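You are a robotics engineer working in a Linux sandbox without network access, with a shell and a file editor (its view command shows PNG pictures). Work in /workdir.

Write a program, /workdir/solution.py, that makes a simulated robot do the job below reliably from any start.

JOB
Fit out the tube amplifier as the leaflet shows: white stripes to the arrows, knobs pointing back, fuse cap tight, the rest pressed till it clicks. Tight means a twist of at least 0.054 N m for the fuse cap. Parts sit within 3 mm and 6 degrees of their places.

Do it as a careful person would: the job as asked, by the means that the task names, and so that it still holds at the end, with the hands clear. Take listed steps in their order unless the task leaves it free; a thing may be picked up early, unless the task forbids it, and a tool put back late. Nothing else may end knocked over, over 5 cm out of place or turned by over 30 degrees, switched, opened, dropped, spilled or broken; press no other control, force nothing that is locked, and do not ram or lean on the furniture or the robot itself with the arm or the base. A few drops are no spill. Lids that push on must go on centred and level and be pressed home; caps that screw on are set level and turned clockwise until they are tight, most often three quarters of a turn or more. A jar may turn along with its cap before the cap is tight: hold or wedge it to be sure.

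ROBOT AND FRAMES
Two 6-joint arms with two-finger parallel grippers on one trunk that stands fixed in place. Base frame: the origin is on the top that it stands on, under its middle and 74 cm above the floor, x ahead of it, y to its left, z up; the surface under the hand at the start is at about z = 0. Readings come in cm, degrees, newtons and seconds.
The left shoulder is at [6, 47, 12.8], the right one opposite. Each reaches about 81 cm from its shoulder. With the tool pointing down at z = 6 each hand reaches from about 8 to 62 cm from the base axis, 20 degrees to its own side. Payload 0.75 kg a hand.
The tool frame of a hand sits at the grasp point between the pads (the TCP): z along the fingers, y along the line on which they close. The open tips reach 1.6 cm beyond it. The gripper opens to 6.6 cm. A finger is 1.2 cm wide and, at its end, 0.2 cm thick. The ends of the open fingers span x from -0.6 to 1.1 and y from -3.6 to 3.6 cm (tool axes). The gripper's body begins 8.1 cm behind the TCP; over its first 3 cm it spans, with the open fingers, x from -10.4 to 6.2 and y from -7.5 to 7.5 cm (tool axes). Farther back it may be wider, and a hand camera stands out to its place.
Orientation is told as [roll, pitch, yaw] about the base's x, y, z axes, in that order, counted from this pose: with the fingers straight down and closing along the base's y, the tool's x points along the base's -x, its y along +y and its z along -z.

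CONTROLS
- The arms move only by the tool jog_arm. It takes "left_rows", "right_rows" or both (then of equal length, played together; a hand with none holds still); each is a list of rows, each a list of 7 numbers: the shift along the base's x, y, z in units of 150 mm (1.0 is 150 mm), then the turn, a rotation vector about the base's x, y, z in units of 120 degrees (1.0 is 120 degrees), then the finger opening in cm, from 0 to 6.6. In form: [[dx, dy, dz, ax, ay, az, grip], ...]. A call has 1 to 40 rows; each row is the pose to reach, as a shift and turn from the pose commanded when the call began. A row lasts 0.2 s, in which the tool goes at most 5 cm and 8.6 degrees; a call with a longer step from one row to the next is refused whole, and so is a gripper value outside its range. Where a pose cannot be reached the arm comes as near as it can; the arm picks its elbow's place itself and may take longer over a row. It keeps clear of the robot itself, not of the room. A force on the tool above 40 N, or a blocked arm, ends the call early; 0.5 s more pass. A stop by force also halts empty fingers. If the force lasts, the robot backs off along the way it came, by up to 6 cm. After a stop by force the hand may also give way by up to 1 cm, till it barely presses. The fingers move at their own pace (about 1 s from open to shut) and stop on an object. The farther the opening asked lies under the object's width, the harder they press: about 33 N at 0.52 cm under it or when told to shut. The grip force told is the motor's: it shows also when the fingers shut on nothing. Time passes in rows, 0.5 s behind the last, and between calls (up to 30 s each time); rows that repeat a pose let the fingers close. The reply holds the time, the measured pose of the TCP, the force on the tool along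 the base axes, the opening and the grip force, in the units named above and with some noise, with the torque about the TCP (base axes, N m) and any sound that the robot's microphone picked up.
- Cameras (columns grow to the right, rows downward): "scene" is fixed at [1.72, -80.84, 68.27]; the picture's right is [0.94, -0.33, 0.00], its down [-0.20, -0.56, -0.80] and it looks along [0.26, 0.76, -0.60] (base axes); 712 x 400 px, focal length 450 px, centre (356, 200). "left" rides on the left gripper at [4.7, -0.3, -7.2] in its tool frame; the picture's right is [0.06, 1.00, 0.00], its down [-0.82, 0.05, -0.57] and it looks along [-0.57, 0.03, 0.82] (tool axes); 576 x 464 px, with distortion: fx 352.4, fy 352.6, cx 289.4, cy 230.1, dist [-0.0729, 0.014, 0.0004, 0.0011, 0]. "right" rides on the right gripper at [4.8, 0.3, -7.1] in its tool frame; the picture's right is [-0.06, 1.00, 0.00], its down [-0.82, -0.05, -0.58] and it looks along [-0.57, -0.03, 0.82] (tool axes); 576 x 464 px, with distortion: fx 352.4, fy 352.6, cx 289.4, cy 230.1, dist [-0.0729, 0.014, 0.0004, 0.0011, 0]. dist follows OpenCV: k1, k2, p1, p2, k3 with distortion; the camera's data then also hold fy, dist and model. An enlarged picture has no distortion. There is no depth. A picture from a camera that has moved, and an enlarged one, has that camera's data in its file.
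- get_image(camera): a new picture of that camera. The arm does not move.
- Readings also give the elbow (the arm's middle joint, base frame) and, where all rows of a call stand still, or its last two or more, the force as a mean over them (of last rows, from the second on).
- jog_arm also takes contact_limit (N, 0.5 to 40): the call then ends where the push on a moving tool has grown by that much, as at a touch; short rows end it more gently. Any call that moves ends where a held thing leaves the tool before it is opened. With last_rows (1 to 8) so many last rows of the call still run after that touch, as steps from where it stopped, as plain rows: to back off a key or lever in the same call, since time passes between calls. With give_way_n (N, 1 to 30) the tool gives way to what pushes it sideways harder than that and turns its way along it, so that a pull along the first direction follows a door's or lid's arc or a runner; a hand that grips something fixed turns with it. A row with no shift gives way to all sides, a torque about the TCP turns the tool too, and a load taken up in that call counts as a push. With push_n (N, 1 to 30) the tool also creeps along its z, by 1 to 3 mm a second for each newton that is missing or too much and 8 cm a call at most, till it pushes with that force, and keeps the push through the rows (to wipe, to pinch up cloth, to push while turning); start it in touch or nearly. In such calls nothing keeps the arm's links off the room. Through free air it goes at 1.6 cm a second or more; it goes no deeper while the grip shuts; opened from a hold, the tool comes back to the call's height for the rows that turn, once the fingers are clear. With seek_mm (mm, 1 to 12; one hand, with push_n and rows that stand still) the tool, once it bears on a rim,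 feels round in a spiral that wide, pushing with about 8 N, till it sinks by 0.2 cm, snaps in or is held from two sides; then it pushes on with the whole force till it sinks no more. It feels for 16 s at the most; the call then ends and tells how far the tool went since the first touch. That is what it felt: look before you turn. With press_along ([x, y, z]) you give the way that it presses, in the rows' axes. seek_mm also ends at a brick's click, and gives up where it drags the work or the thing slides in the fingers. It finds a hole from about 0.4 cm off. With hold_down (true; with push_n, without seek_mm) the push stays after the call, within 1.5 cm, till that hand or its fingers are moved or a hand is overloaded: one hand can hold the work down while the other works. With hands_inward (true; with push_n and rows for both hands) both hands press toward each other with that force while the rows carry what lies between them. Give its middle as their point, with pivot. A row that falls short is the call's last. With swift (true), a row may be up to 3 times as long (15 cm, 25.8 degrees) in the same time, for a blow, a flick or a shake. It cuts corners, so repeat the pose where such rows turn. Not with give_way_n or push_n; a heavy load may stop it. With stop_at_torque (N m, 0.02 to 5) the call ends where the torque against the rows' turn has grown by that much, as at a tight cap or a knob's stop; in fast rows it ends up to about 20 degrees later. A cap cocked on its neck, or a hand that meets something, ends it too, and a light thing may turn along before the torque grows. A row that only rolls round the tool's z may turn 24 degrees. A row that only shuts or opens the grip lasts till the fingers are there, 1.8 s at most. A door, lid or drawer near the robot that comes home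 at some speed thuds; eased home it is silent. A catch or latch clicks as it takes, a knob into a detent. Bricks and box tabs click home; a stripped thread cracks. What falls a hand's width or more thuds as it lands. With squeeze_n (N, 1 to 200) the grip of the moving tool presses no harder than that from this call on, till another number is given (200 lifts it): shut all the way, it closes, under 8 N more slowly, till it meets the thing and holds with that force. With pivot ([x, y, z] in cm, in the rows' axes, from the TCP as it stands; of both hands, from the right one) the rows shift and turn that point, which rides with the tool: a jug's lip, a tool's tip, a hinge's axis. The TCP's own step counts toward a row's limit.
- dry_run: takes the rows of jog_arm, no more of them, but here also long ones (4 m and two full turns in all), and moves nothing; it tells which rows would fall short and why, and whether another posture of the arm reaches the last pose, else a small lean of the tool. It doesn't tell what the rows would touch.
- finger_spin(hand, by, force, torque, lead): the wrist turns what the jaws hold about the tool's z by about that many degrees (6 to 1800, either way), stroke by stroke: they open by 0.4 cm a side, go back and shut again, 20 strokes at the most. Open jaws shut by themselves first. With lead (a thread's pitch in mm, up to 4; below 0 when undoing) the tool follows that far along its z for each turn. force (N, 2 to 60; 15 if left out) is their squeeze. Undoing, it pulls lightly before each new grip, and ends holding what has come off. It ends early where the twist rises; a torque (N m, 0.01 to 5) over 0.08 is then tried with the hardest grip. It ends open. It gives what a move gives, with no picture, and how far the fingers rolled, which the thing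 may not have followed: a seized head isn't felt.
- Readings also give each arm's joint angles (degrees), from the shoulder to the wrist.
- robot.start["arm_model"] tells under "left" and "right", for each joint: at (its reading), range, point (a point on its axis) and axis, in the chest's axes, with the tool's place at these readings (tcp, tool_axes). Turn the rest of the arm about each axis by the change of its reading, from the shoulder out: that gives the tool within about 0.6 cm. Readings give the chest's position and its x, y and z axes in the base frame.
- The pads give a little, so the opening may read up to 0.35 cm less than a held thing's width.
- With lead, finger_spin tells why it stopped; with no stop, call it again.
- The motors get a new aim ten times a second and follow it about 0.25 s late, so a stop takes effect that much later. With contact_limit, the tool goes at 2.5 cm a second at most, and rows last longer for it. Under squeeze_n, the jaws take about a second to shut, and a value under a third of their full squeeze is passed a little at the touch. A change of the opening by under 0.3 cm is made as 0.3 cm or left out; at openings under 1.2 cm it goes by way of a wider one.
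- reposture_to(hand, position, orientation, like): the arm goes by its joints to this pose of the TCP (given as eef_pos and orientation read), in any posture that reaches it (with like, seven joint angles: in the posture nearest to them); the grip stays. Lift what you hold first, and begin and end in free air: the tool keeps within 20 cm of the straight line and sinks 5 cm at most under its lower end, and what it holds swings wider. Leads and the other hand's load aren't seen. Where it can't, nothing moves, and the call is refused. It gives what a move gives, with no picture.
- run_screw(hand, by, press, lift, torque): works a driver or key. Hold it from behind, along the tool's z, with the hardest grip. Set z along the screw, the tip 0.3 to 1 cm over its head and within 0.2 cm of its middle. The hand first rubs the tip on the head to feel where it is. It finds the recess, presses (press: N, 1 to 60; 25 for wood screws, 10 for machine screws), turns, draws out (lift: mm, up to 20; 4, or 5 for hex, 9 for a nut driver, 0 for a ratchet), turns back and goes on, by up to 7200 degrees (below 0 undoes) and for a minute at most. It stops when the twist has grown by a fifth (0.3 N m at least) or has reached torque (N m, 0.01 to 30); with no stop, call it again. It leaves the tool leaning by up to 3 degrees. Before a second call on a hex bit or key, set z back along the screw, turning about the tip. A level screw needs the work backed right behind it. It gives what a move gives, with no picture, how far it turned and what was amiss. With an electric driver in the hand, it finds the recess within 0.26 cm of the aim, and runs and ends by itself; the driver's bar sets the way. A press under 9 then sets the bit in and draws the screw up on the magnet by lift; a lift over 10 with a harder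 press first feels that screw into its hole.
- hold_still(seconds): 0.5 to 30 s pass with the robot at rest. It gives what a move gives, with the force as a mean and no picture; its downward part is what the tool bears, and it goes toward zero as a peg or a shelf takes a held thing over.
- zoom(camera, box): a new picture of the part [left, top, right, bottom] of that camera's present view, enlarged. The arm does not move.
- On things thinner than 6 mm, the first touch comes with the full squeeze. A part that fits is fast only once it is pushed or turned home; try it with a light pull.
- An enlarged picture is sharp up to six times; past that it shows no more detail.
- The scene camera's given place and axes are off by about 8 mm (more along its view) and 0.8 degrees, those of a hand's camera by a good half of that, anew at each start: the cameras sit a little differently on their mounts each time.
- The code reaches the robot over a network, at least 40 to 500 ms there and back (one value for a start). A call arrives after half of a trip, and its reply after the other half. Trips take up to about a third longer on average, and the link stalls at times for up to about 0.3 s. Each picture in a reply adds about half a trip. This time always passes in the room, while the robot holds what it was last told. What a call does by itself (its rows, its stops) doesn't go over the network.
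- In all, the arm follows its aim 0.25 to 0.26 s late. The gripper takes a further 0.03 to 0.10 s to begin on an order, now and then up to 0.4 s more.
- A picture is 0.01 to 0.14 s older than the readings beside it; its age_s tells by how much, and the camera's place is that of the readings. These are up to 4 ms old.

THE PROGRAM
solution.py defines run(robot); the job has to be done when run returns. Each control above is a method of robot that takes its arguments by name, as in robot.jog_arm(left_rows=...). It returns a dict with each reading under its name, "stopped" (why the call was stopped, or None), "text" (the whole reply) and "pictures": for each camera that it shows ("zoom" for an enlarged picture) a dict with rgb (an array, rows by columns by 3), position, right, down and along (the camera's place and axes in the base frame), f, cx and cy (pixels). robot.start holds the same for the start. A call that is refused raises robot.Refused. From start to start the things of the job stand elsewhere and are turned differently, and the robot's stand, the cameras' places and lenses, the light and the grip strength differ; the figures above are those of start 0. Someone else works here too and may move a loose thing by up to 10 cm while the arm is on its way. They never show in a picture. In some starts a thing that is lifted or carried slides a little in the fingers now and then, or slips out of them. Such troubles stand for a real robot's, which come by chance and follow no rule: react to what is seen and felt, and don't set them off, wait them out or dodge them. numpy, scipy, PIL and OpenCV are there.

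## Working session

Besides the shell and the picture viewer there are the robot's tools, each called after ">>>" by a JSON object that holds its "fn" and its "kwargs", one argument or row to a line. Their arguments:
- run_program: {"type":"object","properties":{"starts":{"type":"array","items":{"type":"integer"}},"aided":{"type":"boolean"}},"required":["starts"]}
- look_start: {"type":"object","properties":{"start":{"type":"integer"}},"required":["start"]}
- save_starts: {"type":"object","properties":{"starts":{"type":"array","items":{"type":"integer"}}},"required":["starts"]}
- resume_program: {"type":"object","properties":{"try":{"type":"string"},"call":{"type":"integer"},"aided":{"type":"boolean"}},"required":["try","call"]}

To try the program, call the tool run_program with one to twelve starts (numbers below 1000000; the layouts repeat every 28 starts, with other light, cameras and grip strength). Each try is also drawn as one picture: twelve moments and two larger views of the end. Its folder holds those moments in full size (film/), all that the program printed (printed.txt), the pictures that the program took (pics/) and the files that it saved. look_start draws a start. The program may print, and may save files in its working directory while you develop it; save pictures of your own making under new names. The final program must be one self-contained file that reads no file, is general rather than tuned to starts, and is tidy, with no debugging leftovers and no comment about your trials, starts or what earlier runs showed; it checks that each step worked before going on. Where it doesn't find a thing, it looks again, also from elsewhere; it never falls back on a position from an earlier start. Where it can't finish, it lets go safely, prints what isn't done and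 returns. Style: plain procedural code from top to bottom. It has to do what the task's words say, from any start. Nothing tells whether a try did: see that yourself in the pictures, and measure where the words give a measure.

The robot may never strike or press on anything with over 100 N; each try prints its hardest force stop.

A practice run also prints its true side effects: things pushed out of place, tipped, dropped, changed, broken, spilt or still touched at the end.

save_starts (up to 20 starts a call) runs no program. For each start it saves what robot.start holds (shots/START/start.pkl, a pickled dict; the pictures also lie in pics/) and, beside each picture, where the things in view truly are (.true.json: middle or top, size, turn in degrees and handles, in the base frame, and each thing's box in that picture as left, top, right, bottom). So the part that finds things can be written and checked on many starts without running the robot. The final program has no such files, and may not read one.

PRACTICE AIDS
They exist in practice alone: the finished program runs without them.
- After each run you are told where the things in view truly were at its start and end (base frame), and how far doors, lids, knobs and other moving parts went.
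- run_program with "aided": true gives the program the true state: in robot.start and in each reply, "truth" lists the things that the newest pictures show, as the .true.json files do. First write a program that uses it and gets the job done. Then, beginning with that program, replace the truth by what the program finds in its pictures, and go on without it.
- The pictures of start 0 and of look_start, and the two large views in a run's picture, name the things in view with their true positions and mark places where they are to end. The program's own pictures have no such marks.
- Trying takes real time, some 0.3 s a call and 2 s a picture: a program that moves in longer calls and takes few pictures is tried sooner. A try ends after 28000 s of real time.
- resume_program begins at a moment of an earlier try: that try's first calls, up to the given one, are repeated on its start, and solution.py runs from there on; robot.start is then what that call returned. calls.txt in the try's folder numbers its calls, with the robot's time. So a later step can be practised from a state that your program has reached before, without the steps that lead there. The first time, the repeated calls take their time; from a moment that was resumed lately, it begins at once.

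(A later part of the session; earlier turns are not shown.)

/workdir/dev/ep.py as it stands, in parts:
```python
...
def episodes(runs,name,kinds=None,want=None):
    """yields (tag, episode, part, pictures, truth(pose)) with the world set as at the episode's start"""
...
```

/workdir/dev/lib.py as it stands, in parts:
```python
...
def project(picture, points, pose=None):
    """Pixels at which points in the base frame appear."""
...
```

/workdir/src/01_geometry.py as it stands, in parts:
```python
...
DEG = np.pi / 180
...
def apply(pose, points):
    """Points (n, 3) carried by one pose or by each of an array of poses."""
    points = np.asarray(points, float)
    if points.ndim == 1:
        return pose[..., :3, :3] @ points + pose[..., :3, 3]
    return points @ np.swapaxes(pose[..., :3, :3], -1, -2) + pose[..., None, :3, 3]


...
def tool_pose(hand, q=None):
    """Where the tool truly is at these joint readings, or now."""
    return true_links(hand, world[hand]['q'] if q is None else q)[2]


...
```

>>> {"fn": "run_program", "kwargs": {
  "starts": [85,89,91,92,93,94,97,99,109],
  "aided": true
}}

```text
start 85: the program ran to its end; ended at 3160 s after 1373 calls; force stops 0; side effects: none; picture: runs/041_start85/film.png
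truly, at the start (base frame, cm): amplifier chassis middle [22.5, -8.0, 5.9], turned -90.0 degrees; filter capacitor middle [8.6, 30.9, 1.8], turned -49.0 degrees; brown-based rectifier tube middle [37.1, -5.8, 2.1], turned -132.0 degrees; black-based power tube middle [39.3, 1.3, 1.6], turned -138.0 degrees; black-based power tube middle [40.4, 15.3, 1.6], turned -104.0 degrees; small preamp tube middle [38.2, 6.5, 1.0], turned 8.0 degrees; small preamp tube middle [30.8, 33.0, 1.0], turned -134.0 degrees; tube shield middle [37.4, -26.4, 1.4], turned -163.0 degrees; tube shield middle [42.9, -45.6, 1.4], turned -82.0 degrees; fuse cap middle [45.1, -35.8, 1.4], turned -107.0 degrees; pilot lamp jewel middle [9.4, -24.0, 0.9], turned 140.0 degrees; pointer knob middle [20.0, -29.5, 1.0], turned 65.0 degrees; pointer knob middle [22.1, -42.6, 1.0], turned 107.0 degrees; amplifier leaflet middle [54.7, -5.0, 13.3], turned -90.0 degrees; drilled tube block middle [22.5, 20.1, 1.0], turned -67.0 degrees
truly, at the end (base frame, cm): amplifier chassis middle [22.5, -8.0, 5.9], turned -90.0 degrees; glass fuse middle [15.7, -19.3, 6.8], turned -151.0 degrees; filter capacitor middle [29.4, -18.0, 9.5], turned -93.0 degrees; brown-based rectifier tube middle [22.3, -20.8, 11.3], turned -90.0 degrees; black-based power tube middle [22.3, -14.0, 10.1], turned -91.0 degrees; black-based power tube middle [22.3, -7.6, 10.1], turned -91.0 degrees; small preamp tube middle [22.3, -1.2, 8.1], turned -129.0 degrees; tube shield middle [22.3, 4.8, 8.2], turned 60.0 degrees; tube shield middle [22.3, -1.2, 8.2], turned -180.0 degrees; fuse cap middle [15.7, -19.2, 7.4], turned -120.0 degrees; pilot lamp jewel middle [15.7, -12.0, 6.3], turned -37.0 degrees; pointer knob middle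 [15.9, 3.5, 6.6], turned -88.0 degrees; pointer knob middle [15.9, -4.0, 6.6], turned -90.0 degrees; drilled tube block middle [22.6, 20.1, 1.0], turned -67.0 degrees
power: there is no free way for the right arm | All parts are fitted. | calls 1374 cpu 115 rss 261

start 89: the program ran to its end; ended at 2927 s after 1244 calls; force stops 0; side effects: none; picture: runs/041_start89/film.png
truly, at the start (base frame, cm): amplifier chassis middle [27.5, -8.0, 5.9], turned -90.0 degrees; filter capacitor middle [13.5, 12.8, 1.8], turned 69.0 degrees; brown-based rectifier tube middle [43.4, 12.2, 2.1], turned -38.0 degrees; black-based power tube middle [42.6, -2.1, 1.6], turned -125.0 degrees; black-based power tube middle [44.6, 6.2, 1.6], turned 84.0 degrees; small preamp tube middle [15.4, 29.0, 1.0], turned -74.0 degrees; small preamp tube middle [25.0, 33.1, 1.0], turned -78.0 degrees; tube shield middle [24.6, -50.9, 1.4], turned 174.0 degrees; tube shield middle [45.5, -36.5, 1.4], turned -128.0 degrees; fuse cap middle [13.4, -32.7, 1.4], turned 161.0 degrees; pilot lamp jewel middle [10.8, -14.8, 0.9], turned -94.0 degrees; pointer knob middle [38.5, -31.7, 1.0], turned -27.0 degrees; pointer knob middle [21.1, -28.0, 1.0], turned 29.0 degrees; drilled tube block middle [30.0, 19.1, 1.0], turned -83.0 degrees; amplifier leaflet middle [59.9, -2.8, 13.3], turned -92.0 degrees
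truly, at the end (base frame, cm): amplifier chassis middle [27.5, -8.0, 5.9], turned -90.0 degrees; filter capacitor middle [34.3, -18.0, 9.5], turned -91.0 degrees; brown-based rectifier tube middle [27.3, -20.8, 11.3], turned -89.0 degrees; black-based power tube middle [27.3, -14.0, 10.1], turned -90.0 degrees; black-based power tube middle [27.3, -7.6, 10.1], turned -90.0 degrees; tube shield middle [27.3, 4.8, 8.2], turned 120.0 degrees; tube shield middle [27.3, -1.2, 8.2], turned -180.0 degrees; fuse cap middle [20.7, -19.2, 7.4], turned -132.0 degrees; pilot lamp jewel middle [20.7, -12.0, 6.3], turned 97.0 degrees; pointer knob middle [20.9, 3.5, 6.6], turned -85.0 degrees; pointer knob middle [20.9, -4.0, 6.6], turned -90.0 degrees; drilled tube block middle [30.0, 19.1, 1.0], turned -83.0 degrees
All parts are fitted. | calls 1245 cpu 99 rss 264

start 91: the program ran to its end; ended at 2729 s after 1144 calls; force stops 0; side effects: none; picture: runs/041_start91/film.png
truly, at the start (base frame, cm): amplifier chassis middle [32.5, -8.0, 5.9], turned -90.0 degrees; filter capacitor middle [14.3, 32.6, 1.8], turned 121.0 degrees; brown-based rectifier tube middle [34.7, 35.5, 2.1], turned -178.0 degrees; black-based power tube middle [48.9, 19.1, 1.6], turned -70.0 degrees; black-based power tube middle [10.7, 21.5, 1.6], turned 61.0 degrees; small preamp tube middle [41.6, 36.4, 1.0], turned -114.0 degrees; small preamp tube middle [47.4, 23.9, 1.0], turned -16.0 degrees; tube shield middle [49.8, -1.5, 1.4], turned -83.0 degrees; tube shield middle [9.4, -19.7, 1.4], turned 122.0 degrees; fuse cap middle [15.2, -28.6, 1.4], turned -4.0 degrees; pilot lamp jewel middle [23.6, -36.0, 0.9], turned -14.0 degrees; pointer knob middle [11.1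, -12.4, 1.0], turned -167.0 degrees; pointer knob middle [30.2, -34.5, 1.0], turned -179.0 degrees; drilled tube block middle [34.7, 18.7, 1.0], turned -89.0 degrees; amplifier leaflet middle [66.5, -14.6, 13.3], turned -91.0 degrees
truly, at the end (base frame, cm): amplifier chassis middle [32.5, -8.0, 5.9], turned -90.0 degrees; glass fuse middle [25.7, -19.2, 6.8], turned -16.0 degrees; filter capacitor middle [39.3, -18.0, 9.5], turned -91.0 degrees; brown-based rectifier tube middle [32.3, -20.8, 11.3], turned -90.0 degrees; black-based power tube middle [32.3, -14.0, 10.1], turned -91.0 degrees; black-based power tube middle [32.3, -7.6, 10.1], turned -91.0 degrees; tube shield middle [32.3, -1.2, 8.2], turned 131.0 degrees; tube shield middle [32.3, 4.8, 8.2], turned 179.0 degrees; fuse cap middle [25.7, -19.2, 7.4], turned -106.0 degrees; pilot lamp jewel middle [25.7, -12.0, 6.3], turned -54.0 degrees; pointer knob middle [25.9, -4.0, 6.6], turned -87.0 degrees; pointer knob middle [25.9, 3.5, 6.6], turned -89.0 degrees; drilled tube block middle [34.7, 18.7, 1.0], turned -89.0 degrees
shield: the shield is no longer where it was seen | All parts are fitted. | calls 1145 cpu 114 rss 281

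start 92: the program ran to its end; ended at 1988 s after 825 calls; force stops 0; side effects: none; picture: runs/041_start92/film.png
truly, at the start (base frame, cm): amplifier chassis middle [22.5, 2.0, 5.9], turned -90.0 degrees; filter capacitor middle [3.1, 21.1, 1.8], turned -79.0 degrees; brown-based rectifier tube middle [32.5, 44.1, 2.1], turned 39.0 degrees; black-based power tube middle [37.5, 28.4, 1.6], turned 179.0 degrees; black-based power tube middle [6.5, 29.8, 1.6], turned 106.0 degrees; small preamp tube middle [37.5, 19.5, 1.0], turned -163.0 degrees; small preamp tube middle [40.2, 13.7, 1.0], turned 45.0 degrees; tube shield middle [39.6, -7.7, 1.4], turned -17.0 degrees; tube shield middle [14.8, -20.5, 1.4], turned -45.0 degrees; fuse cap middle [5.8, -15.8, 1.4], turned -97.0 degrees; pilot lamp jewel middle [9.3, -2.3, 0.9], turned -10.0 degrees; pointer knob middle [6.3, -27.7, 1.0], turned -38.0 degrees; pointer knob middle [0.0, -16.4, 1.0], turned -53.0 degrees; drilled tube block middle [24.0, 29.5, 1.0], turned -90.0 degrees; amplifier leaflet middle [56.0, 4.9, 13.3], turned -87.0 degrees
truly, at the end (base frame, cm): amplifier chassis middle [22.5, 2.0, 5.9], turned -90.0 degrees; filter capacitor middle [29.3, -8.0, 9.5], turned -91.0 degrees; brown-based rectifier tube middle [22.3, -10.8, 11.3], turned -89.0 degrees; black-based power tube middle [22.3, 2.4, 10.1], turned -91.0 degrees; black-based power tube middle [22.3, -4.0, 10.1], turned -89.0 degrees; tube shield middle [22.3, 8.8, 8.2], turned 165.0 degrees; tube shield middle [22.3, 14.8, 8.2], turned -119.0 degrees; fuse cap middle [40.7, -7.6, 1.4], turned -47.0 degrees; pilot lamp jewel middle [9.3, -2.3, 0.9], turned -10.0 degrees; pointer knob middle [6.3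, -27.7, 1.0], turned -38.0 degrees; pointer knob middle [0.0, -16.4, 1.0], turned -53.0 degrees; drilled tube block middle [24.0, 29.6, 1.0], turned -90.0 degrees
cap: there is no free way for the left arm | cap: there is no free way for the left arm | cap: there is no free way for the left arm | cap: there is no free way for the left arm | cap: there is no free way for the left arm | letting go: there is no free way for the left arm | letting go: there is no free way for the left arm | letting go: there is no free way for the left arm | letting go: there is no free way for the left arm | Not done: cap, jewel, knob, knob | calls 826 cpu 95 rss 274

start 93: the program ran to its end; ended at 2453 s after 897 calls; force stops 1, the hardest at 43 N; side effects: amp fuse cap is still touched; picture: runs/041_start93/film.png
truly, at the start (base frame, cm): amplifier chassis middle [17.5, 2.0, 5.9], turned -90.0 degrees; filter capacitor middle [1.6, 22.4, 1.8], turned 115.0 degrees; brown-based rectifier tube middle [34.6, -0.3, 2.1], turned 18.0 degrees; black-based power tube middle [35.0, 19.2, 1.6], turned -15.0 degrees; black-based power tube middle [33.8, 10.1, 1.6], turned 103.0 degrees; small preamp tube middle [32.1, 39.3, 1.0], turned -129.0 degrees; small preamp tube middle [3.7, 11.6, 1.0], turned -21.0 degrees; tube shield middle [37.4, -33.1, 1.4], turned 97.0 degrees; tube shield middle [15.0, -24.5, 1.4], turned -64.0 degrees; fuse cap middle [3.0, -28.7, 1.4], turned -12.0 degrees; pilot lamp jewel middle [4.3, -13.6, 0.9], turned 105.0 degrees; pointer knob middle [28.4, -18.7, 1.0], turned -136.0 degrees; pointer knob middle [22.5, -21.6, 1.0], turned 150.0 degrees; drilled tube block middle [21.9, 27.0, 1.0], turned -89.0 degrees; amplifier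 leaflet middle [50.8, -3.1, 13.3], turned -94.0 degrees
truly, at the end (base frame, cm): amplifier chassis middle [17.5, 2.0, 5.9], turned -90.0 degrees; brown-based rectifier tube middle [17.3, -10.8, 11.3], turned -89.0 degrees; black-based power tube middle [17.3, 2.4, 10.1], turned -89.0 degrees; black-based power tube middle [17.3, -4.0, 10.1], turned -90.0 degrees; small preamp tube middle [17.3, 14.8, 8.1], turned 165.0 degrees; tube shield middle [17.3, 14.8, 8.2], turned -150.0 degrees; tube shield middle [17.3, 8.8, 8.2], turned 166.0 degrees; fuse cap middle [10.8, -8.7, 11.5], turned 136.0 degrees; pilot lamp jewel middle [4.3, -13.6, 0.9], turned 105.0 degrees; pointer knob middle [28.4, -18.7, 1.0], turned -136.0 degrees; pointer knob middle [22.5, -21.6, 1.0], turned 150.0 degrees; drilled tube block middle [21.9, 27.0, 1.0], turned -89.0 degrees; amplifier leaflet middle [51.2, -3.1, 13.3], turned -93.0 degrees
he fo | cap: there is no free way for the left arm | cap: there is no free way for the left arm | cap: there is no free way for the left arm | cap: there is no free way for the left arm | letting go: there is no free way for the left arm | letting go: there is no free way for the left arm | letting go: there is no free way for the left arm | letting go: there is no free way for the left arm | letting go: there is no free way for the left arm | Not done: cap, jewel, knob, knob | calls 898 cpu 124 rss 278

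start 94: the program ran to its end; ended at 2938 s after 1180 calls; force stops 0; side effects: none; picture: runs/041_start94/film.png
truly, at the start (base frame, cm): amplifier chassis middle [32.5, -8.0, 5.9], turned -90.0 degrees; glass fuse middle [26.5, 19.5, 2.0], turned -90.0 degrees; filter capacitor middle [16.9, 35.3, 1.8], turned 95.0 degrees; brown-based rectifier tube middle [44.2, 34.6, 2.1], turned 42.0 degrees; black-based power tube middle [14.4, 16.6, 1.6], turned -176.0 degrees; black-based power tube middle [56.6, 18.0, 1.6], turned -46.0 degrees; small preamp tube middle [45.2, 10.0, 1.0], turned -142.0 degrees; small preamp tube middle [49.6, 6.5, 1.0], turned -4.0 degrees; tube shield middle [46.9, -27.7, 1.4], turned -105.0 degrees; tube shield middle [30.3, -34.6, 1.4], turned 77.0 degrees; pilot lamp jewel middle [37.8, -31.3, 0.9], turned -108.0 degrees; pointer knob middle [49.5, -15.7, 1.0], turned -141.0 degrees; pointer knob middle [17.8, -29.9, 1.0], turned -143.0 degrees; drilled tube block middle [34.0, 19.5, 1.0], turned -90.0 degrees; amplifier leaflet middle [66.3, -11.3, 13.3], turned -90.0 degrees
truly, at the end (base frame, cm): amplifier chassis middle [32.5, -8.0, 5.9], turned -90.0 degrees; filter capacitor middle [39.3, -18.0, 9.5], turned -91.0 degrees; brown-based rectifier tube middle [32.3, -20.8, 11.3], turned -89.0 degrees; black-based power tube middle [32.3, -7.6, 10.1], turned -91.0 degrees; black-based power tube middle [32.3, -14.0, 10.1], turned -91.0 degrees; tube shield middle [32.3, 4.8, 8.2], turned -150.0 degrees; tube shield middle [32.3, -1.2, 8.2], turned -120.0 degrees; fuse cap middle [25.7, -19.2, 7.4], turned -67.0 degrees; pilot lamp jewel middle [25.7, -12.0, 6.3], turned -135.0 degrees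; pointer knob middle [25.9, 3.5, 6.6], turned -84.0 degrees; pointer knob middle [25.9, -4.0, 6.6], turned -95.0 degrees; drilled tube block middle [34.0, 19.5, 1.0], turned -90.0 degrees
knob: the left arm fell short of its aim | All parts are fitted. | calls 1181 cpu 97 rss 266

start 97: the program ran to its end; ended at 3159 s after 1308 calls; force stops 0; side effects: none; picture: runs/041_start97/film.png
truly, at the start (base frame, cm): amplifier chassis middle [18.2, -7.8, 5.9], turned -93.0 degrees; filter capacitor middle [-2.6, 14.2, 1.8], turned 25.0 degrees; brown-based rectifier tube middle [33.6, 22.4, 2.1], turned -144.0 degrees; black-based power tube middle [24.4, 31.2, 1.6], turned 88.0 degrees; black-based power tube middle [-0.1, 25.8, 1.6], turned -131.0 degrees; small preamp tube middle [20.6, 33.9, 1.0], turned -168.0 degrees; small preamp tube middle [6.2, 7.7, 1.0], turned 142.0 degrees; tube shield middle [26.3, -41.8, 1.4], turned 161.0 degrees; tube shield middle [32.7, -29.3, 1.4], turned -170.0 degrees; fuse cap middle [39.7, -44.9, 1.4], turned 2.0 degrees; pilot lamp jewel middle [-0.8, -8.6, 0.9], turned 0.0 degrees; pointer knob middle [24.9, -28.5, 1.0], turned 120.0 degrees; pointer knob middle [2.5, -30.8, 1.0], turned -43.0 degrees; amplifier leaflet middle [50.8, -5.0, 13.3], turned -89.0 degrees; drilled tube block middle [19.0, 19.5, 1.0], turned -90.0 degrees
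truly, at the end (base frame, cm): amplifier chassis middle [18.2, -7.8, 5.9], turned -93.0 degrees; filter capacitor middle [24.4, -18.1, 9.5], turned -94.0 degrees; brown-based rectifier tube middle [17.3, -20.5, 11.3], turned -92.0 degrees; black-based power tube middle [18.1, -7.3, 10.1], turned -92.0 degrees; black-based power tube middle [17.7, -13.7, 10.1], turned -93.0 degrees; small preamp tube middle [18.4, -1.0, 8.1], turned -62.0 degrees; tube shield middle [18.8, 5.0, 8.2], turned -110.0 degrees; tube shield middle [18.4, -1.0, 8.2], turned -64.0 degrees; fuse cap middle [10.8, -18.5, 7.4], turned 153.0 degrees; pilot lamp jewel middle [11.2, -11.4, 6.3], turned -125.0 degrees; pointer knob middle [12.3, 4.1, 6.6], turned -92.0 degrees; pointer knob middle [36.7, -1.4, 1.0], turned 77.0 degrees; drilled tube block middle [19.0, 19.6, 1.0], turned -90.0 degrees
getting ready: the chassis is not to be seen | power: there is no free way for the right arm | knob: there is no free way for the left arm | knob: there is no free way for the left arm | knob: there is no free way for the left arm | knob: there is no free way for the left arm | knob: there is no free way for the left arm | Not done: knob | calls 1309 cpu 119 rss 282

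start 99: the program ran to its end; ended at 2928 s after 1144 calls; force stops 0; side effects: none; picture: runs/041_start99/film.png
truly, at the start (base frame, cm): amplifier chassis middle [25.7, -6.7, 5.9], turned -94.0 degrees; filter capacitor middle [31.4, 29.1, 1.8], turned -107.0 degrees; brown-based rectifier tube middle [45.1, 1.7, 2.1], turned -54.0 degrees; black-based power tube middle [22.4, 37.6, 1.6], turned -178.0 degrees; black-based power tube middle [42.1, 21.5, 1.6], turned -19.0 degrees; small preamp tube middle [41.0, 8.5, 1.0], turned 131.0 degrees; small preamp tube middle [38.4, 28.4, 1.0], turned 142.0 degrees; tube shield middle [46.3, -10.7, 1.4], turned -138.0 degrees; tube shield middle [2.8, -28.3, 1.4], turned 49.0 degrees; fuse cap middle [34.6, -40.1, 1.4], turned 167.0 degrees; pilot lamp jewel middle [39.3, -34.7, 0.9], turned 151.0 degrees; pointer knob middle [28.8, -31.3, 1.0], turned -51.0 degrees; pointer knob middle [22.8, -32.6, 1.0], turned 25.0 degrees; drilled tube block middle [29.0, 19.5, 1.0], turned -90.0 degrees; amplifier leaflet middle [61.0, -10.2, 13.3], turned -90.0 degrees
truly, at the end (base frame, cm): amplifier chassis middle [25.7, -6.7, 5.9], turned -94.0 degrees; glass fuse middle [18.2, -17.4, 6.8], turned 44.0 degrees; filter capacitor middle [31.9, -17.1, 9.5], turned -95.0 degrees; black-based power tube middle [25.5, -6.3, 10.1], turned -94.0 degrees; black-based power tube middle [25.1, -12.7, 10.1], turned -95.0 degrees; small preamp tube middle [26.3, 6.1, 8.1], turned 132.0 degrees; small preamp tube middle [25.9, 0.1, 8.1], turned 167.0 degrees; tube shield middle [25.9, 0.1, 8.2], turned 60.0 degrees; tube shield middle [26.3, 6.1, 8.2], turned 177.0 degrees; pilot lamp jewel middle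 [18.6, -10.3, 6.3], turned -170.0 degrees; pointer knob middle [19.8, 5.2, 6.6], turned -96.0 degrees; pointer knob middle [19.4, -2.3, 6.6], turned -88.0 degrees; drilled tube block middle [29.0, 19.6, 1.0], turned -90.0 degrees
rectifier: the rectifier slipped out of the fingers | All parts are fitted. | calls 1145 cpu 125 rss 272

start 109: the program ran to its end; ended at 3418 s after 1479 calls; force stops 0; side effects: none; picture: runs/041_start109/film.png
truly, at the start (base frame, cm): amplifier chassis middle [30.2, 13.4, 5.9], turned -91.0 degrees; glass fuse middle [22.0, 38.5, 2.0], turned -90.0 degrees; filter capacitor middle [21.9, 54.8, 1.8], turned 106.0 degrees; brown-based rectifier tube middle [48.3, 18.9, 2.1], turned -7.0 degrees; black-based power tube middle [48.7, 25.9, 1.6], turned 76.0 degrees; black-based power tube middle [27.9, 52.0, 1.6], turned -90.0 degrees; small preamp tube middle [41.6, 47.7, 1.0], turned 153.0 degrees; small preamp tube middle [18.6, 38.9, 1.0], turned 87.0 degrees; tube shield middle [7.1, -10.2, 1.4], turned -174.0 degrees; tube shield middle [48.0, 1.7, 1.4], turned -71.0 degrees; fuse cap middle [16.2, 5.8, 1.4], turned -103.0 degrees; pilot lamp jewel middle [22.0, -18.9, 0.9], turned 84.0 degrees; pointer knob middle [33.4, -13.0, 1.0], turned -44.0 degrees; pointer knob middle [18.4, -13.7, 1.0], turned 107.0 degrees; drilled tube block middle [29.5, 38.5, 1.0], turned -90.0 degrees; amplifier leaflet middle [66.0, 8.9, 13.3], turned -86.0 degrees
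truly, at the end (base frame, cm): amplifier chassis middle [30.2, 13.4, 5.9], turned -91.0 degrees; glass fuse middle [23.0, 2.4, 6.8], turned 87.0 degrees; brown-based rectifier tube middle [29.7, 0.6, 11.3], turned -92.0 degrees; black-based power tube middle [30.0, 13.8, 10.1], turned -92.0 degrees; black-based power tube middle [29.8, 7.4, 10.1], turned -92.0 degrees; small preamp tube middle [30.3, 26.2, 8.1], turned 106.0 degrees; tube shield middle [30.3, 26.2, 8.2], turned -166.0 degrees; tube shield middle [30.1, 20.2, 8.2], turned 164.0 degrees; fuse cap middle [23.1, 2.4, 7.4], turned 38.0 degrees; pointer knob middle [23.7, 17.5, 6.6], turned -87.0 degrees; pointer knob middle [23.8, 25.0, 6.6], turned -89.0 degrees; drilled tube block middle [29.4, 38.5, 1.0], turned -90.0 degrees
fuse: the fuse is no longer where it was seen | fuse: the fuse is no longer where it was seen | cap: the cap is no longer where it was seen | cap: the cap is no longer where it was seen | All parts are fitted. | calls 1480 cpu 162 rss 297
```

```bash
cd /workdir; for s in 92 93; do echo "### $s"; awk '/== cap 0/{p=1} p' runs/041_start$s/debug.txt | cut -c1-250 | head -24; done; for s in 89 94 97; do echo "### $s"; awk '/== knob/{p=1} p' runs/041_start$s/debug.txt | grep -v checkpoint| cut -c1-200 | head -44; done
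```

```text
### 92
== cap 0
  rest fit 0.81 [-0.    0.13  0.02] t0 y-97
  pick right h2.0/t0/a60 1.2 0.7
  relook 0.83 [-0.02  0.08 -0.01]
  hover right 0.4 [ 75.   8.  99.   1.  73. 119.]
cap: there is no free way for the left arm
== cap 1
  hover right 0.4 [ 75.   8.  99.   1.  73. 119.]
cap: there is no free way for the left arm
== cap 2
  set down [ 40.8 -10.9   0. ] 1.0
cap: there is no free way for the left arm
== cap 3
  hover right 0.4 [ 75.   8.  99.   1.  73. 119.]
cap: there is no free way for the left arm
== cap 4
  set down [ 40.8 -14.4   0. ] 1.0
cap: there is no free way for the left arm
== letting go 0
  set down [42.2 -7.4  0. ] 1.0
letting go: there is no free way for the left arm
== letting go 1
  set down [42.9 -9.5  0. ] 1.0
letting go: there is no free way for the left arm
### 93
== cap 0
  [819 jog_arm] stopped in row 13 (right hand): the force on the tool passed its limit at 43 N (the readings are from after the stop); the commanded pose is now the measured one 
cap: the right arm was stopped: stopped in row 13 (right hand): the force on the tool passed its limit at 43 N (the readings are from after the stop); the commanded pose is now the measured one
== cap 1
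  rest fit 0.77 [0.1  0.01 0.06] t0 y-12
  pick right h2.0/t0/a165 1.2 0.7
  relook 0.78 [ 0.03 -0.05 -0.02]
  hover right 0.4 [ 83.   6. 101.   3.  71. 131.]
cap: there is no free way for the left arm
== cap 2
  set down [34.5 -4.6  0. ] 1.0
cap: there is no free way for the left arm
== cap 3
  hover right 0.4 [ 83.   6. 101.   3.  71. 131.]
cap: there is no free way for the left arm
== cap 4
  set down [34.5 -9.5  0. ] 1.0
cap: there is no free way for the left arm
== letting go 0
  set down [35.2 -4.6  0. ] 1.0
letting go: there is no free way for the left arm
== letting go 1
  set down [35.2 -1.8  0. ] 1.0
letting go: there is no free way for the left arm
### 89
== knob 0
  rest fit 0.84 [-0.03  0.07  0.01] t0 y-27
  pick right h1.4/t0/a285 1.2 0.9
  relook 0.87 [0.04 0.03 0.02]
  hover right 0.3 [ 73.  36.  60.   2.  84. 149.]
  held 0.85 -7.1 [-1.48  0.46 -0.11 -0.02 -0.03 -0.04] [0.08 0.09 0.  ] t0 y-93
   2.90:-0(0.43) 
   1.39:-0(0.12) 1.14:-0 0.80:-1 0.75:1 
     dab [-0. -0.] [ 0.   -0.    0.75]
  [1172 jog_arm] None heard: snap
   0.75:1 0.46:2 0.14:4 0.15:4 0.13:7 0.11:12 0.10:16 0.11:13 -0.01:19 CLICK
  stands 0.83 [-0.91 -1.02  3.03  0.02  0.    0.02] [ 0.1   0.08 -0.02] t0 y-85
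== knob 0
  rest fit 0.83 [0.09 0.01 0.05] t0 y29
  pick right h1.4/t0/a345 1.2 0.9
  relook 0.84 [-0.04 -0.01  0.01]
  hover right 0.4 [70. 21. 84.  2. 74. 87.]
  held 0.84 0.5 [ 0.07 -0.28  0.21 -0.08  0.03 -0.01] [0.11 0.1  0.06] t1 y-89
   2.64:1(0.62) 
   1.41:0 1.07:0 0.77:1 0.41:1 
     dab [-0. -0.] [-0.01 -0.    0.41]
  [1230 jog_arm] None heard: snap
   0.41:1 0.14:8 0.13:10 0.13:14 0.12:17 0.12:21 0.11:20 0.11:24 0.10:25 0.00:26 CLICK
  stands 0.85 [ 0.46 -0.78  0.59 -0.02  0.04  0.06] [ 0.13  0.07 -0.06] t0 y-90
== letting go 0
All parts are fitted.
calls 1245 cpu 99
### 94
== knob 0
  rest fit 0.88 [ 0.04  0.09 -0.03] t0 y-141
  pick right h1.4/t0/a330 1.2 0.9
  relook 0.84 [ 0.03 -0.07  0.01]
  hover right 0.4 [70. 41. 50. -3. 87. 98.]
  held 0.81 -6.0 [-1.04 -0.66  0.04 -0.03  0.03 -0.07] [0.07 0.04 0.1 ] t0 y-90
   2.60:-0(0.38) 
   1.34:-1 1.05:2 0.81:1 0.66:1 
     dab [-0. -0.] [0.01 0.06 0.66]
  [1106 jog_arm] None heard: snap
   0.66:1 0.24:1 0.07:10 0.08:8 0.08:10 0.06:15 0.06:12 0.05:16 0.05:24 0.04:23 0.03:25 -0.07:28 CLICK
  stands 0.85 [-0.93 -0.46  3.52  0.05 -0.01  0.03] [ 0.06  0.09 -0.03] t0 y-84
== knob 0
  rest fit 0.85 [ 0.08  0.09 -0.02] t0 y-143
  pick right h1.4/t0/a345 1.2 0.8
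  relook 0.85 [-0.   -0.1   0.02]
  hover right 0.3 [66. 25. 78. -2. 75. 80.]
  [1138 jog_arm] None left hand out of reach, approached as far as the arm can: row 3 (row 3: the arm would meet the other arm; short by 0.5 cm and 3.0 degrees)
knob: the left arm fell short of its aim
== knob 1
  [1141 jog_arm] None right hand out of reach, approached as far as the arm can: row 1 (row 1: the arm would meet the other arm; short by 1.9 cm and 1.0 degrees)
  hover right 0.3 [66. 25. 78. -2. 75. 80.]
  held 0.78 3.5 [ 1.18 -0.86  0.42 -0.08 -0.01 -0.04] [0.07 0.17 0.05] t1 y-90
   2.55:-0(0.27) 
   1.45:-1(0.11) 1.13:0 0.88:1 0.62:1 
     dab [-0. -0.] [ 0.   -0.03  0.62]
  [1166 jog_arm] None heard: snap
   0.62:1 0.14:1 0.10:7 0.11:6 0.07:10 0.07:13 -0.04:17 CLICK
  stands 0.86 [-0.25 -1.02 -4.57  0.07  0.02  0.07] [ 0.05  0.08 -0.07] t0 y-95
== letting go 0
All parts are fitted.
calls 1181 cpu 97
### 97
== knob 0
  rest fit 0.84 [-0.1   0.03  0.02] t0 y120
  pick right h1.4/t0/a60 1.2 0.9
  relook 0.86 [-0.02 -0.1   0.01]
  hover right 0.4 [83. 34. 63.  1. 82. 28.]
  held 0.87 -1.6 [-0.59  0.35  0.29  0.01 -0.03 -0.01] [0.21 0.11 0.06] t0 y-94
   2.64:0(0.15) 
   1.51:2 1.09:-0(0.10) 0.80:1 0.53:1 
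     dab [-0. -0.] [-0.02  0.01  0.53]
  [1228 jog_arm] None heard: snap
   0.53:1 0.19:1 0.11:5 0.08:12 0.09:10 0.08:16 0.06:18 -0.02:19 CLICK
  stands 0.83 [-0.86 -0.32 -2.58  0.05  0.02 -0.01] [0.15 0.13 0.01] t0 y-92
== knob 0
  rest fit 0.85 [ 0.    0.21 -0.02] t0 y-43
  pick right h1.4/t15/a105 1.2 1.1
  relook 0.82 [ 0.02 -0.02  0.01]
  hover right 0.5 [ 84.  29.  73.  -3.  92. -14.]
knob: there is no free way for the left arm
== knob 1
  hover right 0.5 [ 84.  29.  73.  -3.  92. -14.]
knob: there is no free way for the left arm
== knob 2
  set down [37.3 -7.4  0. ] 1.0
knob: there is no free way for the left arm
== knob 3
  hover right 0.5 [ 84.  29.  73.  -3.  92. -14.]
knob: there is no free way for the left arm
== knob 4
  set down [37.3 -1.1  0. ] 1.0
knob: there is no free way for the left arm
== letting go 0
  set down [36.6 -1.8  0. ] 1.0
  held 0.87 4.0 [-1.19 -0.29 -0.57  0.03  0.03  0.11] [ 0.13 -0.02 -0.09] t1 y79
   0.84:-1 0.34:1 0.12:1(0.14) 0.06:7(0.24) 0.07:7 0.05:9 
Not done: knob
calls 1309 cpu 119
```

```bash
cd /workdir/dev; cat tl.py; python3 tl.py 041_start94 1084 1112 | cut -c1-170;  python3 tl.py 041_start94 1136 1170 | cut -c1-170
```

```text
# tl.py run from to : timeline of calls
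from data import *
run=sys.argv[1]; r=Replay('/workdir/runs/'+run); r.restore(); world['parts']=[]
a=int(sys.argv[2]); a=a if a>=0 else len(r.LOG)+a; b=int(sys.argv[3]) if len(sys.argv)>3 else len(r.LOG)
for j in range(a,b):
    e=r.LOG[j]
    if isinstance(e[2],str): print(j,e[0],'REFUSED',e[2][:100]); continue
    if 'left_force' in e[2]:
        take_readings(e[2]); h=e[1].get('hand') or ('left' if 'left_rows' in e[1] else 'right'); rows=e[1].get(h+'_rows',[[0]*7]); T=tool_pose(h)
        print(j,e[0][:3],h[0],len(rows),'cmd',(np.array(rows[-1][:3])*15).round(2),(np.array(rows[-1][3:6])*120).round(1),'q',(world[h]['q']/DEG).round(1),'tcp',T[:3,3],'F',world[h]['force'],'w',world[h]['width'],e[2]['stopped'] or '',e[2].get('heard',''))
    else: print(j,e[0],e[1].get('camera'),r.F.get(j,'').split('/')[-1])
1084 zoom left 1153_zoom.png
1085 zoom right 1154_zoom.png
1086 jog l 10 cmd [-6.78 10.42  2.48] [17.9 26.5 -1.7] q [ -93.2   -1.6  106.7   13.4   79.8 -111.5] tcp [ 9.25 14.13 15.81] F [-1.8 -3.  -0.5] w 6.59  
1087 jog l 14 cmd [25.2  17.19 11.84] [ -1.3 -11.7  13.9] q [-41.3 -16.3 102.   19.9  82.  -71.7] tcp [34.19 31.73 27.63] F [-0.1 -0.2 -0.8] w 6.59  
1088 jog l 12 cmd [-11.12  15.62   2.26] [  2.9  14.5 -29.4] q [  0.5 -39.8 109.7  -0.3  99.8   0.3] tcp [22.57 48.16 30.25] F [ 1.6 -0.6  1.1] w 6.59  
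1089 jog r 6 cmd [ 0.41 -0.47 -0.15] [1.2 0.1 5.6] q [69.2 40.7 53.6 -1.4 83.2 91.7] tcp [25.46  3.77  9.43] F [0.3 5.3 0.7] w 2.37  
1090 jog r 5 cmd [ 0.17  0.07 -0.94] [-1.   0.1 -0.4] q [69.1 40.8 53.3 -1.5 83.8 91.5] tcp [25.53  3.68  9.53] F [-1.8 -4.5 -0.6] w 2.37  
1091 jog r 5 cmd [-0.37 -0.13 -0.57] [-0.7  0.3  0.1] q [69.1 40.9 53.5 -1.7 83.8 91.8] tcp [25.59  3.58  9.3 ] F [-0.5 -1.3 -0.9] w 2.37  
1092 jog r 5 cmd [-0.05  0.4   0.7 ] [ 1.2 -0.2  0.6] q [69.1 40.8 53.5 -1.4 83.5 91.6] tcp [25.51  3.7   9.31] F [-1.  -3.  -0.6] w 2.37  
1093 jog r 4 cmd [-0.04 -0.28 -0.94] [-1.   0.1 -0.4] q [69.1 41.  53.9 -1.6 83.  91.6] tcp [25.6   3.69  9.03] F [1.2 2.3 1.6] w 2.37  
1094 jog r 4 cmd [-0.15  0.06 -0.29] [ 0.1  0.3 -0. ] q [69.1 41.  54.3 -1.5 82.6 91.6] tcp [25.53  3.7   8.79] F [0.7 0.2 0.8] w 2.37  
1095 jog r 4 cmd [ 0.03 -0.01 -0.27] [-0.1 -0.1  0. ] q [69.1 41.1 54.3 -1.4 82.4 91.6] tcp [25.53  3.75  8.63] F [ 0.4 -0.6  1.1] w 2.37  
1096 jog r 4 cmd [ 0.    0.   -0.43] [-0.2 -0.1  0. ] q [69.1 41.4 54.7 -1.4 81.9 91.6] tcp [25.54  3.76  8.21] F [0.2 0.4 0.9] w 2.37  
1097 jog r 4 cmd [-0.01  0.01 -0.32] [-0.  -0.1  0. ] q [69.2 41.2 55.4 -1.7 81.1 91.8] tcp [25.53  3.75  8.05] F [ 0.9  2.1 10.2] w 2.37  
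1098 jog r 4 cmd [ 0.33  0.02 -0.19] [-0.1  0.3  0.1] q [69.2 41.2 55.2 -1.6 81.3 91.9] tcp [25.53  3.75  8.06] F [-0.1 -1.9  7.8] w 2.37  
1099 jog r 4 cmd [-0.03 -0.11 -0.51] [-0.7  0.3  0.1] q [69.1 41.3 55.1 -1.4 81.4 91.5] tcp [25.55  3.75  8.05] F [-1.2 -2.9 10. ] w 2.37  
1100 jog r 4 cmd [-0.29 -0.02 -0.5 ] [-0.7 -0.1 -0.1] q [69.2 41.7 54.5 -1.6 82.  91.6] tcp [25.54  3.76  8.04] F [-0.8 -1.8 15. ] w 2.37  
1101 jog r 4 cmd [ 0.09 -0.21  0.49] [ 0.6  0.1 -0.3] q [69.2 41.3 55.1 -1.6 81.4 91.9] tcp [25.53  3.75  8.04] F [ 1.5  2.8 12.3] w 2.37  
1102 jog r 4 cmd [ 0.02 -0.16 -0.99] [-1.   0.5  0.4] q [69.1 41.3 55.2 -1.3 81.4 91.4] tcp [25.53  3.75  8.03] F [-1.6 -2.7 15.8] w 2.37  
1103 jog r 4 cmd [-0.29  0.04 -0.95] [-1.1  0.1 -0.1] q [69.1 41.4 55.1 -1.4 81.4 91.5] tcp [25.53  3.77  8.02] F [-0.4 -2.7 23.6] w 2.37  
1104 jog r 4 cmd [-0.02 -0.04 -0.37] [-0.4  0.  -0.1] q [69.1 41.6 54.7 -1.4 81.7 91.5] tcp [25.53  3.77  8.02] F [-2.1 -6.9 23.2] w 2.37  
1105 jog r 4 cmd [-0.1  -0.26  0.15] [-0.1 -0.1 -0.1] q [69.3 41.2 55.4 -1.9 81.1 91.9] tcp [25.5   3.76  8.01] F [ 0.3  1.6 25.2] w 2.37  
1106 jog r 4 cmd [ 0.21 -0.11 -1.03] [-0.9  0.8  0. ] q [69.2 41.5 54.9 -1.7 81.6 91.9] tcp [25.52  3.75  7.91] F [-1.6 -6.6 27.6] w 2.37  snap
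1107 jog r 8 cmd [0.58 1.04 4.56] [ 5.2 -1.9 -0. ] q [69.1 41.7 54.6 -1.6 81.9 91.9] tcp [25.55  3.74  7.91] F [-2.6 -5.1 -1.9] w 2.37  
1108 jog r 3 cmd [0. 0. 0.] [0. 0. 0.] q [69.1 41.7 54.7 -1.6 81.3 91.9] tcp [25.65  3.91  7.91] F [ 0.3 -2.1  0.6] w 3.55  
1109 jog r 8 cmd [ 0.17 -0.05  4.38] [ 1.5 -0.6 -0.6] q [69.1 41.  50.1 -1.5 86.4 91.8] tcp [25.61  3.92 10.92] F [-0.4 -0.5 -1.6] w 3.55  
1110 jog r 11 cmd [  9.93 -14.21  12.8 ] [ 6.2 -1.4  4.2] q [49.2 19.4 60.4  3.9 91.  68.6] tcp [35.84 -9.64 24.8 ] F [3.2 3.8 1.7] w 3.55  
1111 jog r 20 cmd [-13.51 -37.37   4.02] [-13.5  -7.7  17.8] q [ -0.1 -39.6 109.7  -0.1 100.2  -0.2] tcp [ 22.37 -46.43  30.2 ] F [2.3 0.6 1.7] w 3.55  
1136 jog l 6 cmd [-3.38  0.12 -4.98] [11.  -2.   1.8] q [-83.1  14.1  72.6  15.1  88.5  -8. ] tcp [16.68  3.46 22.98] F [-0.8  0.5  0.8] w 6.59  
1137 zoom left 1207_zoom.png
1138 jog l 10 cmd [-2.45 -0.83 -4.4 ] [-3.9 -9.5 36.8] q [-86.   17.5  72.3  19.   90.7 -26.5] tcp [15.69  3.14 21.02] F [ 0.   3.1 -1.4] w 6.59  
1139 jog l 8 cmd [0. 0. 0.] [0. 0. 0.] q [-86.   17.5  72.4  19.   90.6 -26.6] tcp [15.68  3.12 21.03] F [ 0.2  3.1 -0.9] w 6.59  
1140 jog r 8 cmd [0. 0. 0.] [0. 0. 0.] q [66.6 25.4 77.7 -2.6 75.4 80.1] tcp [25.25 -3.59 10.56] F [-0.8 -1.1 -1. ] w 2.37  
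1141 jog r 13 cmd [ 0.09 -0.4   8.1 ] [ 1.1 -0.5 -0.7] q [66.6 25.4 77.7 -2.6 75.4 80.1] tcp [25.25 -3.59 10.56] F [-0.1 -1.1 -0.1] w 2.37  
1142 jog l 10 cmd [10.21  8.15 14.07] [-17.8  -6.8  10. ] q [-71.8   0.5  71.8  21.5  88.7 -22.7] tcp [25.71 10.62 34.51] F [-0.9 -0.8 -0.3] w 6.59  
1143 jog l 20 cmd [-2.8  36.19 -5.33] [-3.2 20.8 44.1] q [ -0.  -39.9 109.8   0.1 100.1   0. ] tcp [22.45 48.14 30.24] F [-0.4 -1.1  0.4] w 6.59  
1144 jog r 5 cmd [ 0.15 -0.33  0.31] [ 0.4  0.2 -0.2] q [66.7 25.4 78.1 -2.2 75.4 80. ] tcp [25.02 -3.69 10.34] F [ 0.8  0.3 -1.3] w 2.37  
1145 jog l 21 cmd [  3.09 -25.45  -2.68] [ 47.5  12.  -95.5] q [-69.7  -0.6  88.9  31.2 106.1  37.8] tcp [26.23 21.86 28.08] F [-0.3  1.5 -0.6] w 6.59  
1146 jog l 11 cmd [ -8.13 -19.12  -3.69] [ -8.9  -5.  -32.5] q [-89.4  16.8  73.4  34.7  89.7  42.8] tcp [17.83  2.56 23.99] F [-0.6  3.5 -2. ] w 6.59  
1147 zoom left 1217_zoom.png
1148 jog l 26 cmd [ -4.2  -10.07  -0.31] [-82.9  24.3 112.4] q [-92.4  26.9  58.8  31.3  79.  -97.9] tcp [13.47 -7.41 22.96] F [ 0.3  2.6 -0.9] w 6.59  
1149 jog l 9 cmd [ 3.46  1.46 -8.5 ] [-3.   4.8 29.3] q [ -89.6   33.9   61.3   31.9   81.3 -127.5] tcp [16.48 -6.31 15.11] F [-0.1 -0.4  1.5] w 6.59  
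1150 zoom left 1220_zoom.png
1151 zoom right 1221_zoom.png
1152 jog l 11 cmd [-5.96  8.28 17.95] [-12.6  22.   -8.9] q [ -86.9    9.6   62.6    7.4   90.2 -116. ] tcp [11.07  1.72 31.39] F [ 0.1 -1.9 -0.4] w 6.59  
1153 jog l 25 cmd [11.76 44.88 -2.92] [ 23.7  -6.9 -28.2] q [  0.7 -40.  110.2  -0.5  99.6   0.7] tcp [22.52 48.13 30.02] F [ 0.6 -0.4  1. ] w 6.59  
1154 jog r 5 cmd [ 0.31  0.32 -1.91] [-1.6  1.3 -4.7] q [66.3 27.3 77.2 -1.7 75.7 83.4] tcp [25.26 -3.51  9.21] F [-2.5 -3.3  1.8] w 2.37  
1155 jog r 5 cmd [ 0.13 -0.36  0.66] [ 0.5 -0.6 -0.3] q [66.3 27.3 77.5 -2.2 75.4 83.9] tcp [25.44 -3.64  9.1 ] F [1.8 4.2 0.2] w 2.37  
1156 jog r 5 cmd [0.14 0.3  0.73] [ 1.  -0.1  0.3] q [66.  27.2 77.2 -2.  75.7 83.8] tcp [25.55 -3.67  9.28] F [-0.6  0.3 -2.1] w 2.37  
1157 jog r 5 cmd [-0.37 -0.17 -0.21] [-0.4 -0.   0.6] q [66.1 26.8 77.5 -2.1 75.3 83.7] tcp [25.58 -3.67  9.48] F [ 1.4  2.3 -0.8] w 2.37  
1158 jog r 4 cmd [-0.15 -0.01 -1.31] [-1.2  0.7  0.1] q [66.  27.  77.9 -1.8 74.9 83.4] tcp [25.49 -3.67  9.16] F [ 0.2 -0.3  0.2] w 2.37  
1159 jog r 4 cmd [ 0.   -0.05 -0.39] [-0.3 -0.2 -0.3] q [66.  27.2 78.  -1.9 74.8 83.4] tcp [25.49 -3.71  8.91] F [-0.4  1.1  1.1] w 2.34  
1160 jog r 4 cmd [-0.02  0.03 -0.28] [-0.  -0.1 -0.1] q [66.  27.4 78.2 -1.9 74.4 83.4] tcp [25.49 -3.69  8.65] F [0.6 0.6 0.7] w 2.34  
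1161 jog r 4 cmd [-0.01 -0.   -0.36] [-0.  -0.1 -0.1] q [66.1 27.5 79.  -2.1 73.3 84. ] tcp [25.51 -3.7   8.17] F [0.1 0.9 1.3] w 2.34  
1162 jog r 4 cmd [-0.13 -0.02 -0.41] [-0.1  0.4  0.5] q [66.1 27.5 79.  -2.1 73.2 84. ] tcp [25.52 -3.68  8.13] F [ 0.4 -1.2  7. ] w 2.34  
1163 jog r 4 cmd [0.25 0.14 0.01] [0.  0.  0.2] q [66.1 27.6 78.8 -2.1 73.4 83.9] tcp [25.53 -3.67  8.14] F [-0.8 -3.5  5.7] w 2.34  
1164 jog r 4 cmd [ 0.11 -0.14 -0.43] [-0.4  0.2  0.1] q [66.1 27.9 78.5 -2.1 73.7 83.6] tcp [25.53 -3.63  8.1 ] F [-3.3 -6.4 10.1] w 2.34  
1165 jog r 4 cmd [-0.13 -0.3  -0.13] [-0.2  0.2 -0. ] q [66.1 27.7 78.8 -2.1 73.4 83.4] tcp [25.52 -3.63  8.1 ] F [-0.2  0.2 12.8] w 2.34  
1166 jog r 4 cmd [-0.05 -0.12 -0.9 ] [-1.   0.5 -0.6] q [66.  27.8 78.8 -1.8 73.4 83.3] tcp [25.49 -3.66  8.  ] F [-1.  -3.4 17.1] w 2.34  snap
1167 jog r 8 cmd [0.36 0.43 1.81] [ 2.1 -0.9 -0.2] q [66.  27.9 78.8 -1.8 73.5 83.3] tcp [25.5  -3.67  7.99] F [-0.8 -1.9  2.5] w 2.34  
1168 jog r 3 cmd [0. 0. 0.] [0. 0. 0.] q [65.9 27.9 78.8 -1.7 73.5 83.3] tcp [25.53 -3.69  7.98] F [-0.5 -0.4  0.2] w 3.55  
1169 jog r 8 cmd [0.3  0.18 4.38] [ 1.5 -0.8 -0.4] q [65.7 26.7 75.  -1.6 78.4 83.3] tcp [25.71 -3.58 10.93] F [-0.8 -0.3 -1. ] w 3.55  
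```

```bash
cd /workdir/dev; cat > t59.py <<'E'
from ep import *
ims=[]
for tag,e,part,P,truth in episodes('041_start94','measure_held',['knob'],lambda e:not e['error']):
    after=e['after'][e['index'][0]]; row=[]
    for p in P:
        pose=tool_pose(part['holder'],p['stance'][part['holder']][0])@after['in_tool']; im=p['rgb'].copy()
        a=np.arange(0,360,10)*DEG
        for pts in (np.c_[np.cos(a),np.sin(a),2+0*a],[(0,0,2.03),(.45,0,2.03),(1.15,0,2.03)]):
            for x,y in project(p,apply(pose,pts)): cv2.circle(im,(int(round(x)),int(round(y))),1,(0,255,0),-1)
        row.append(im)
    ims.append(np.hstack(row))
cv2.imwrite('/workdir/view/a.png',np.vstack(ims)[:,:,::-1])
E
rm -f ../view/a.png; OMP_NUM_THREADS=1 python3 t59.py
```

```text
(no output)
```

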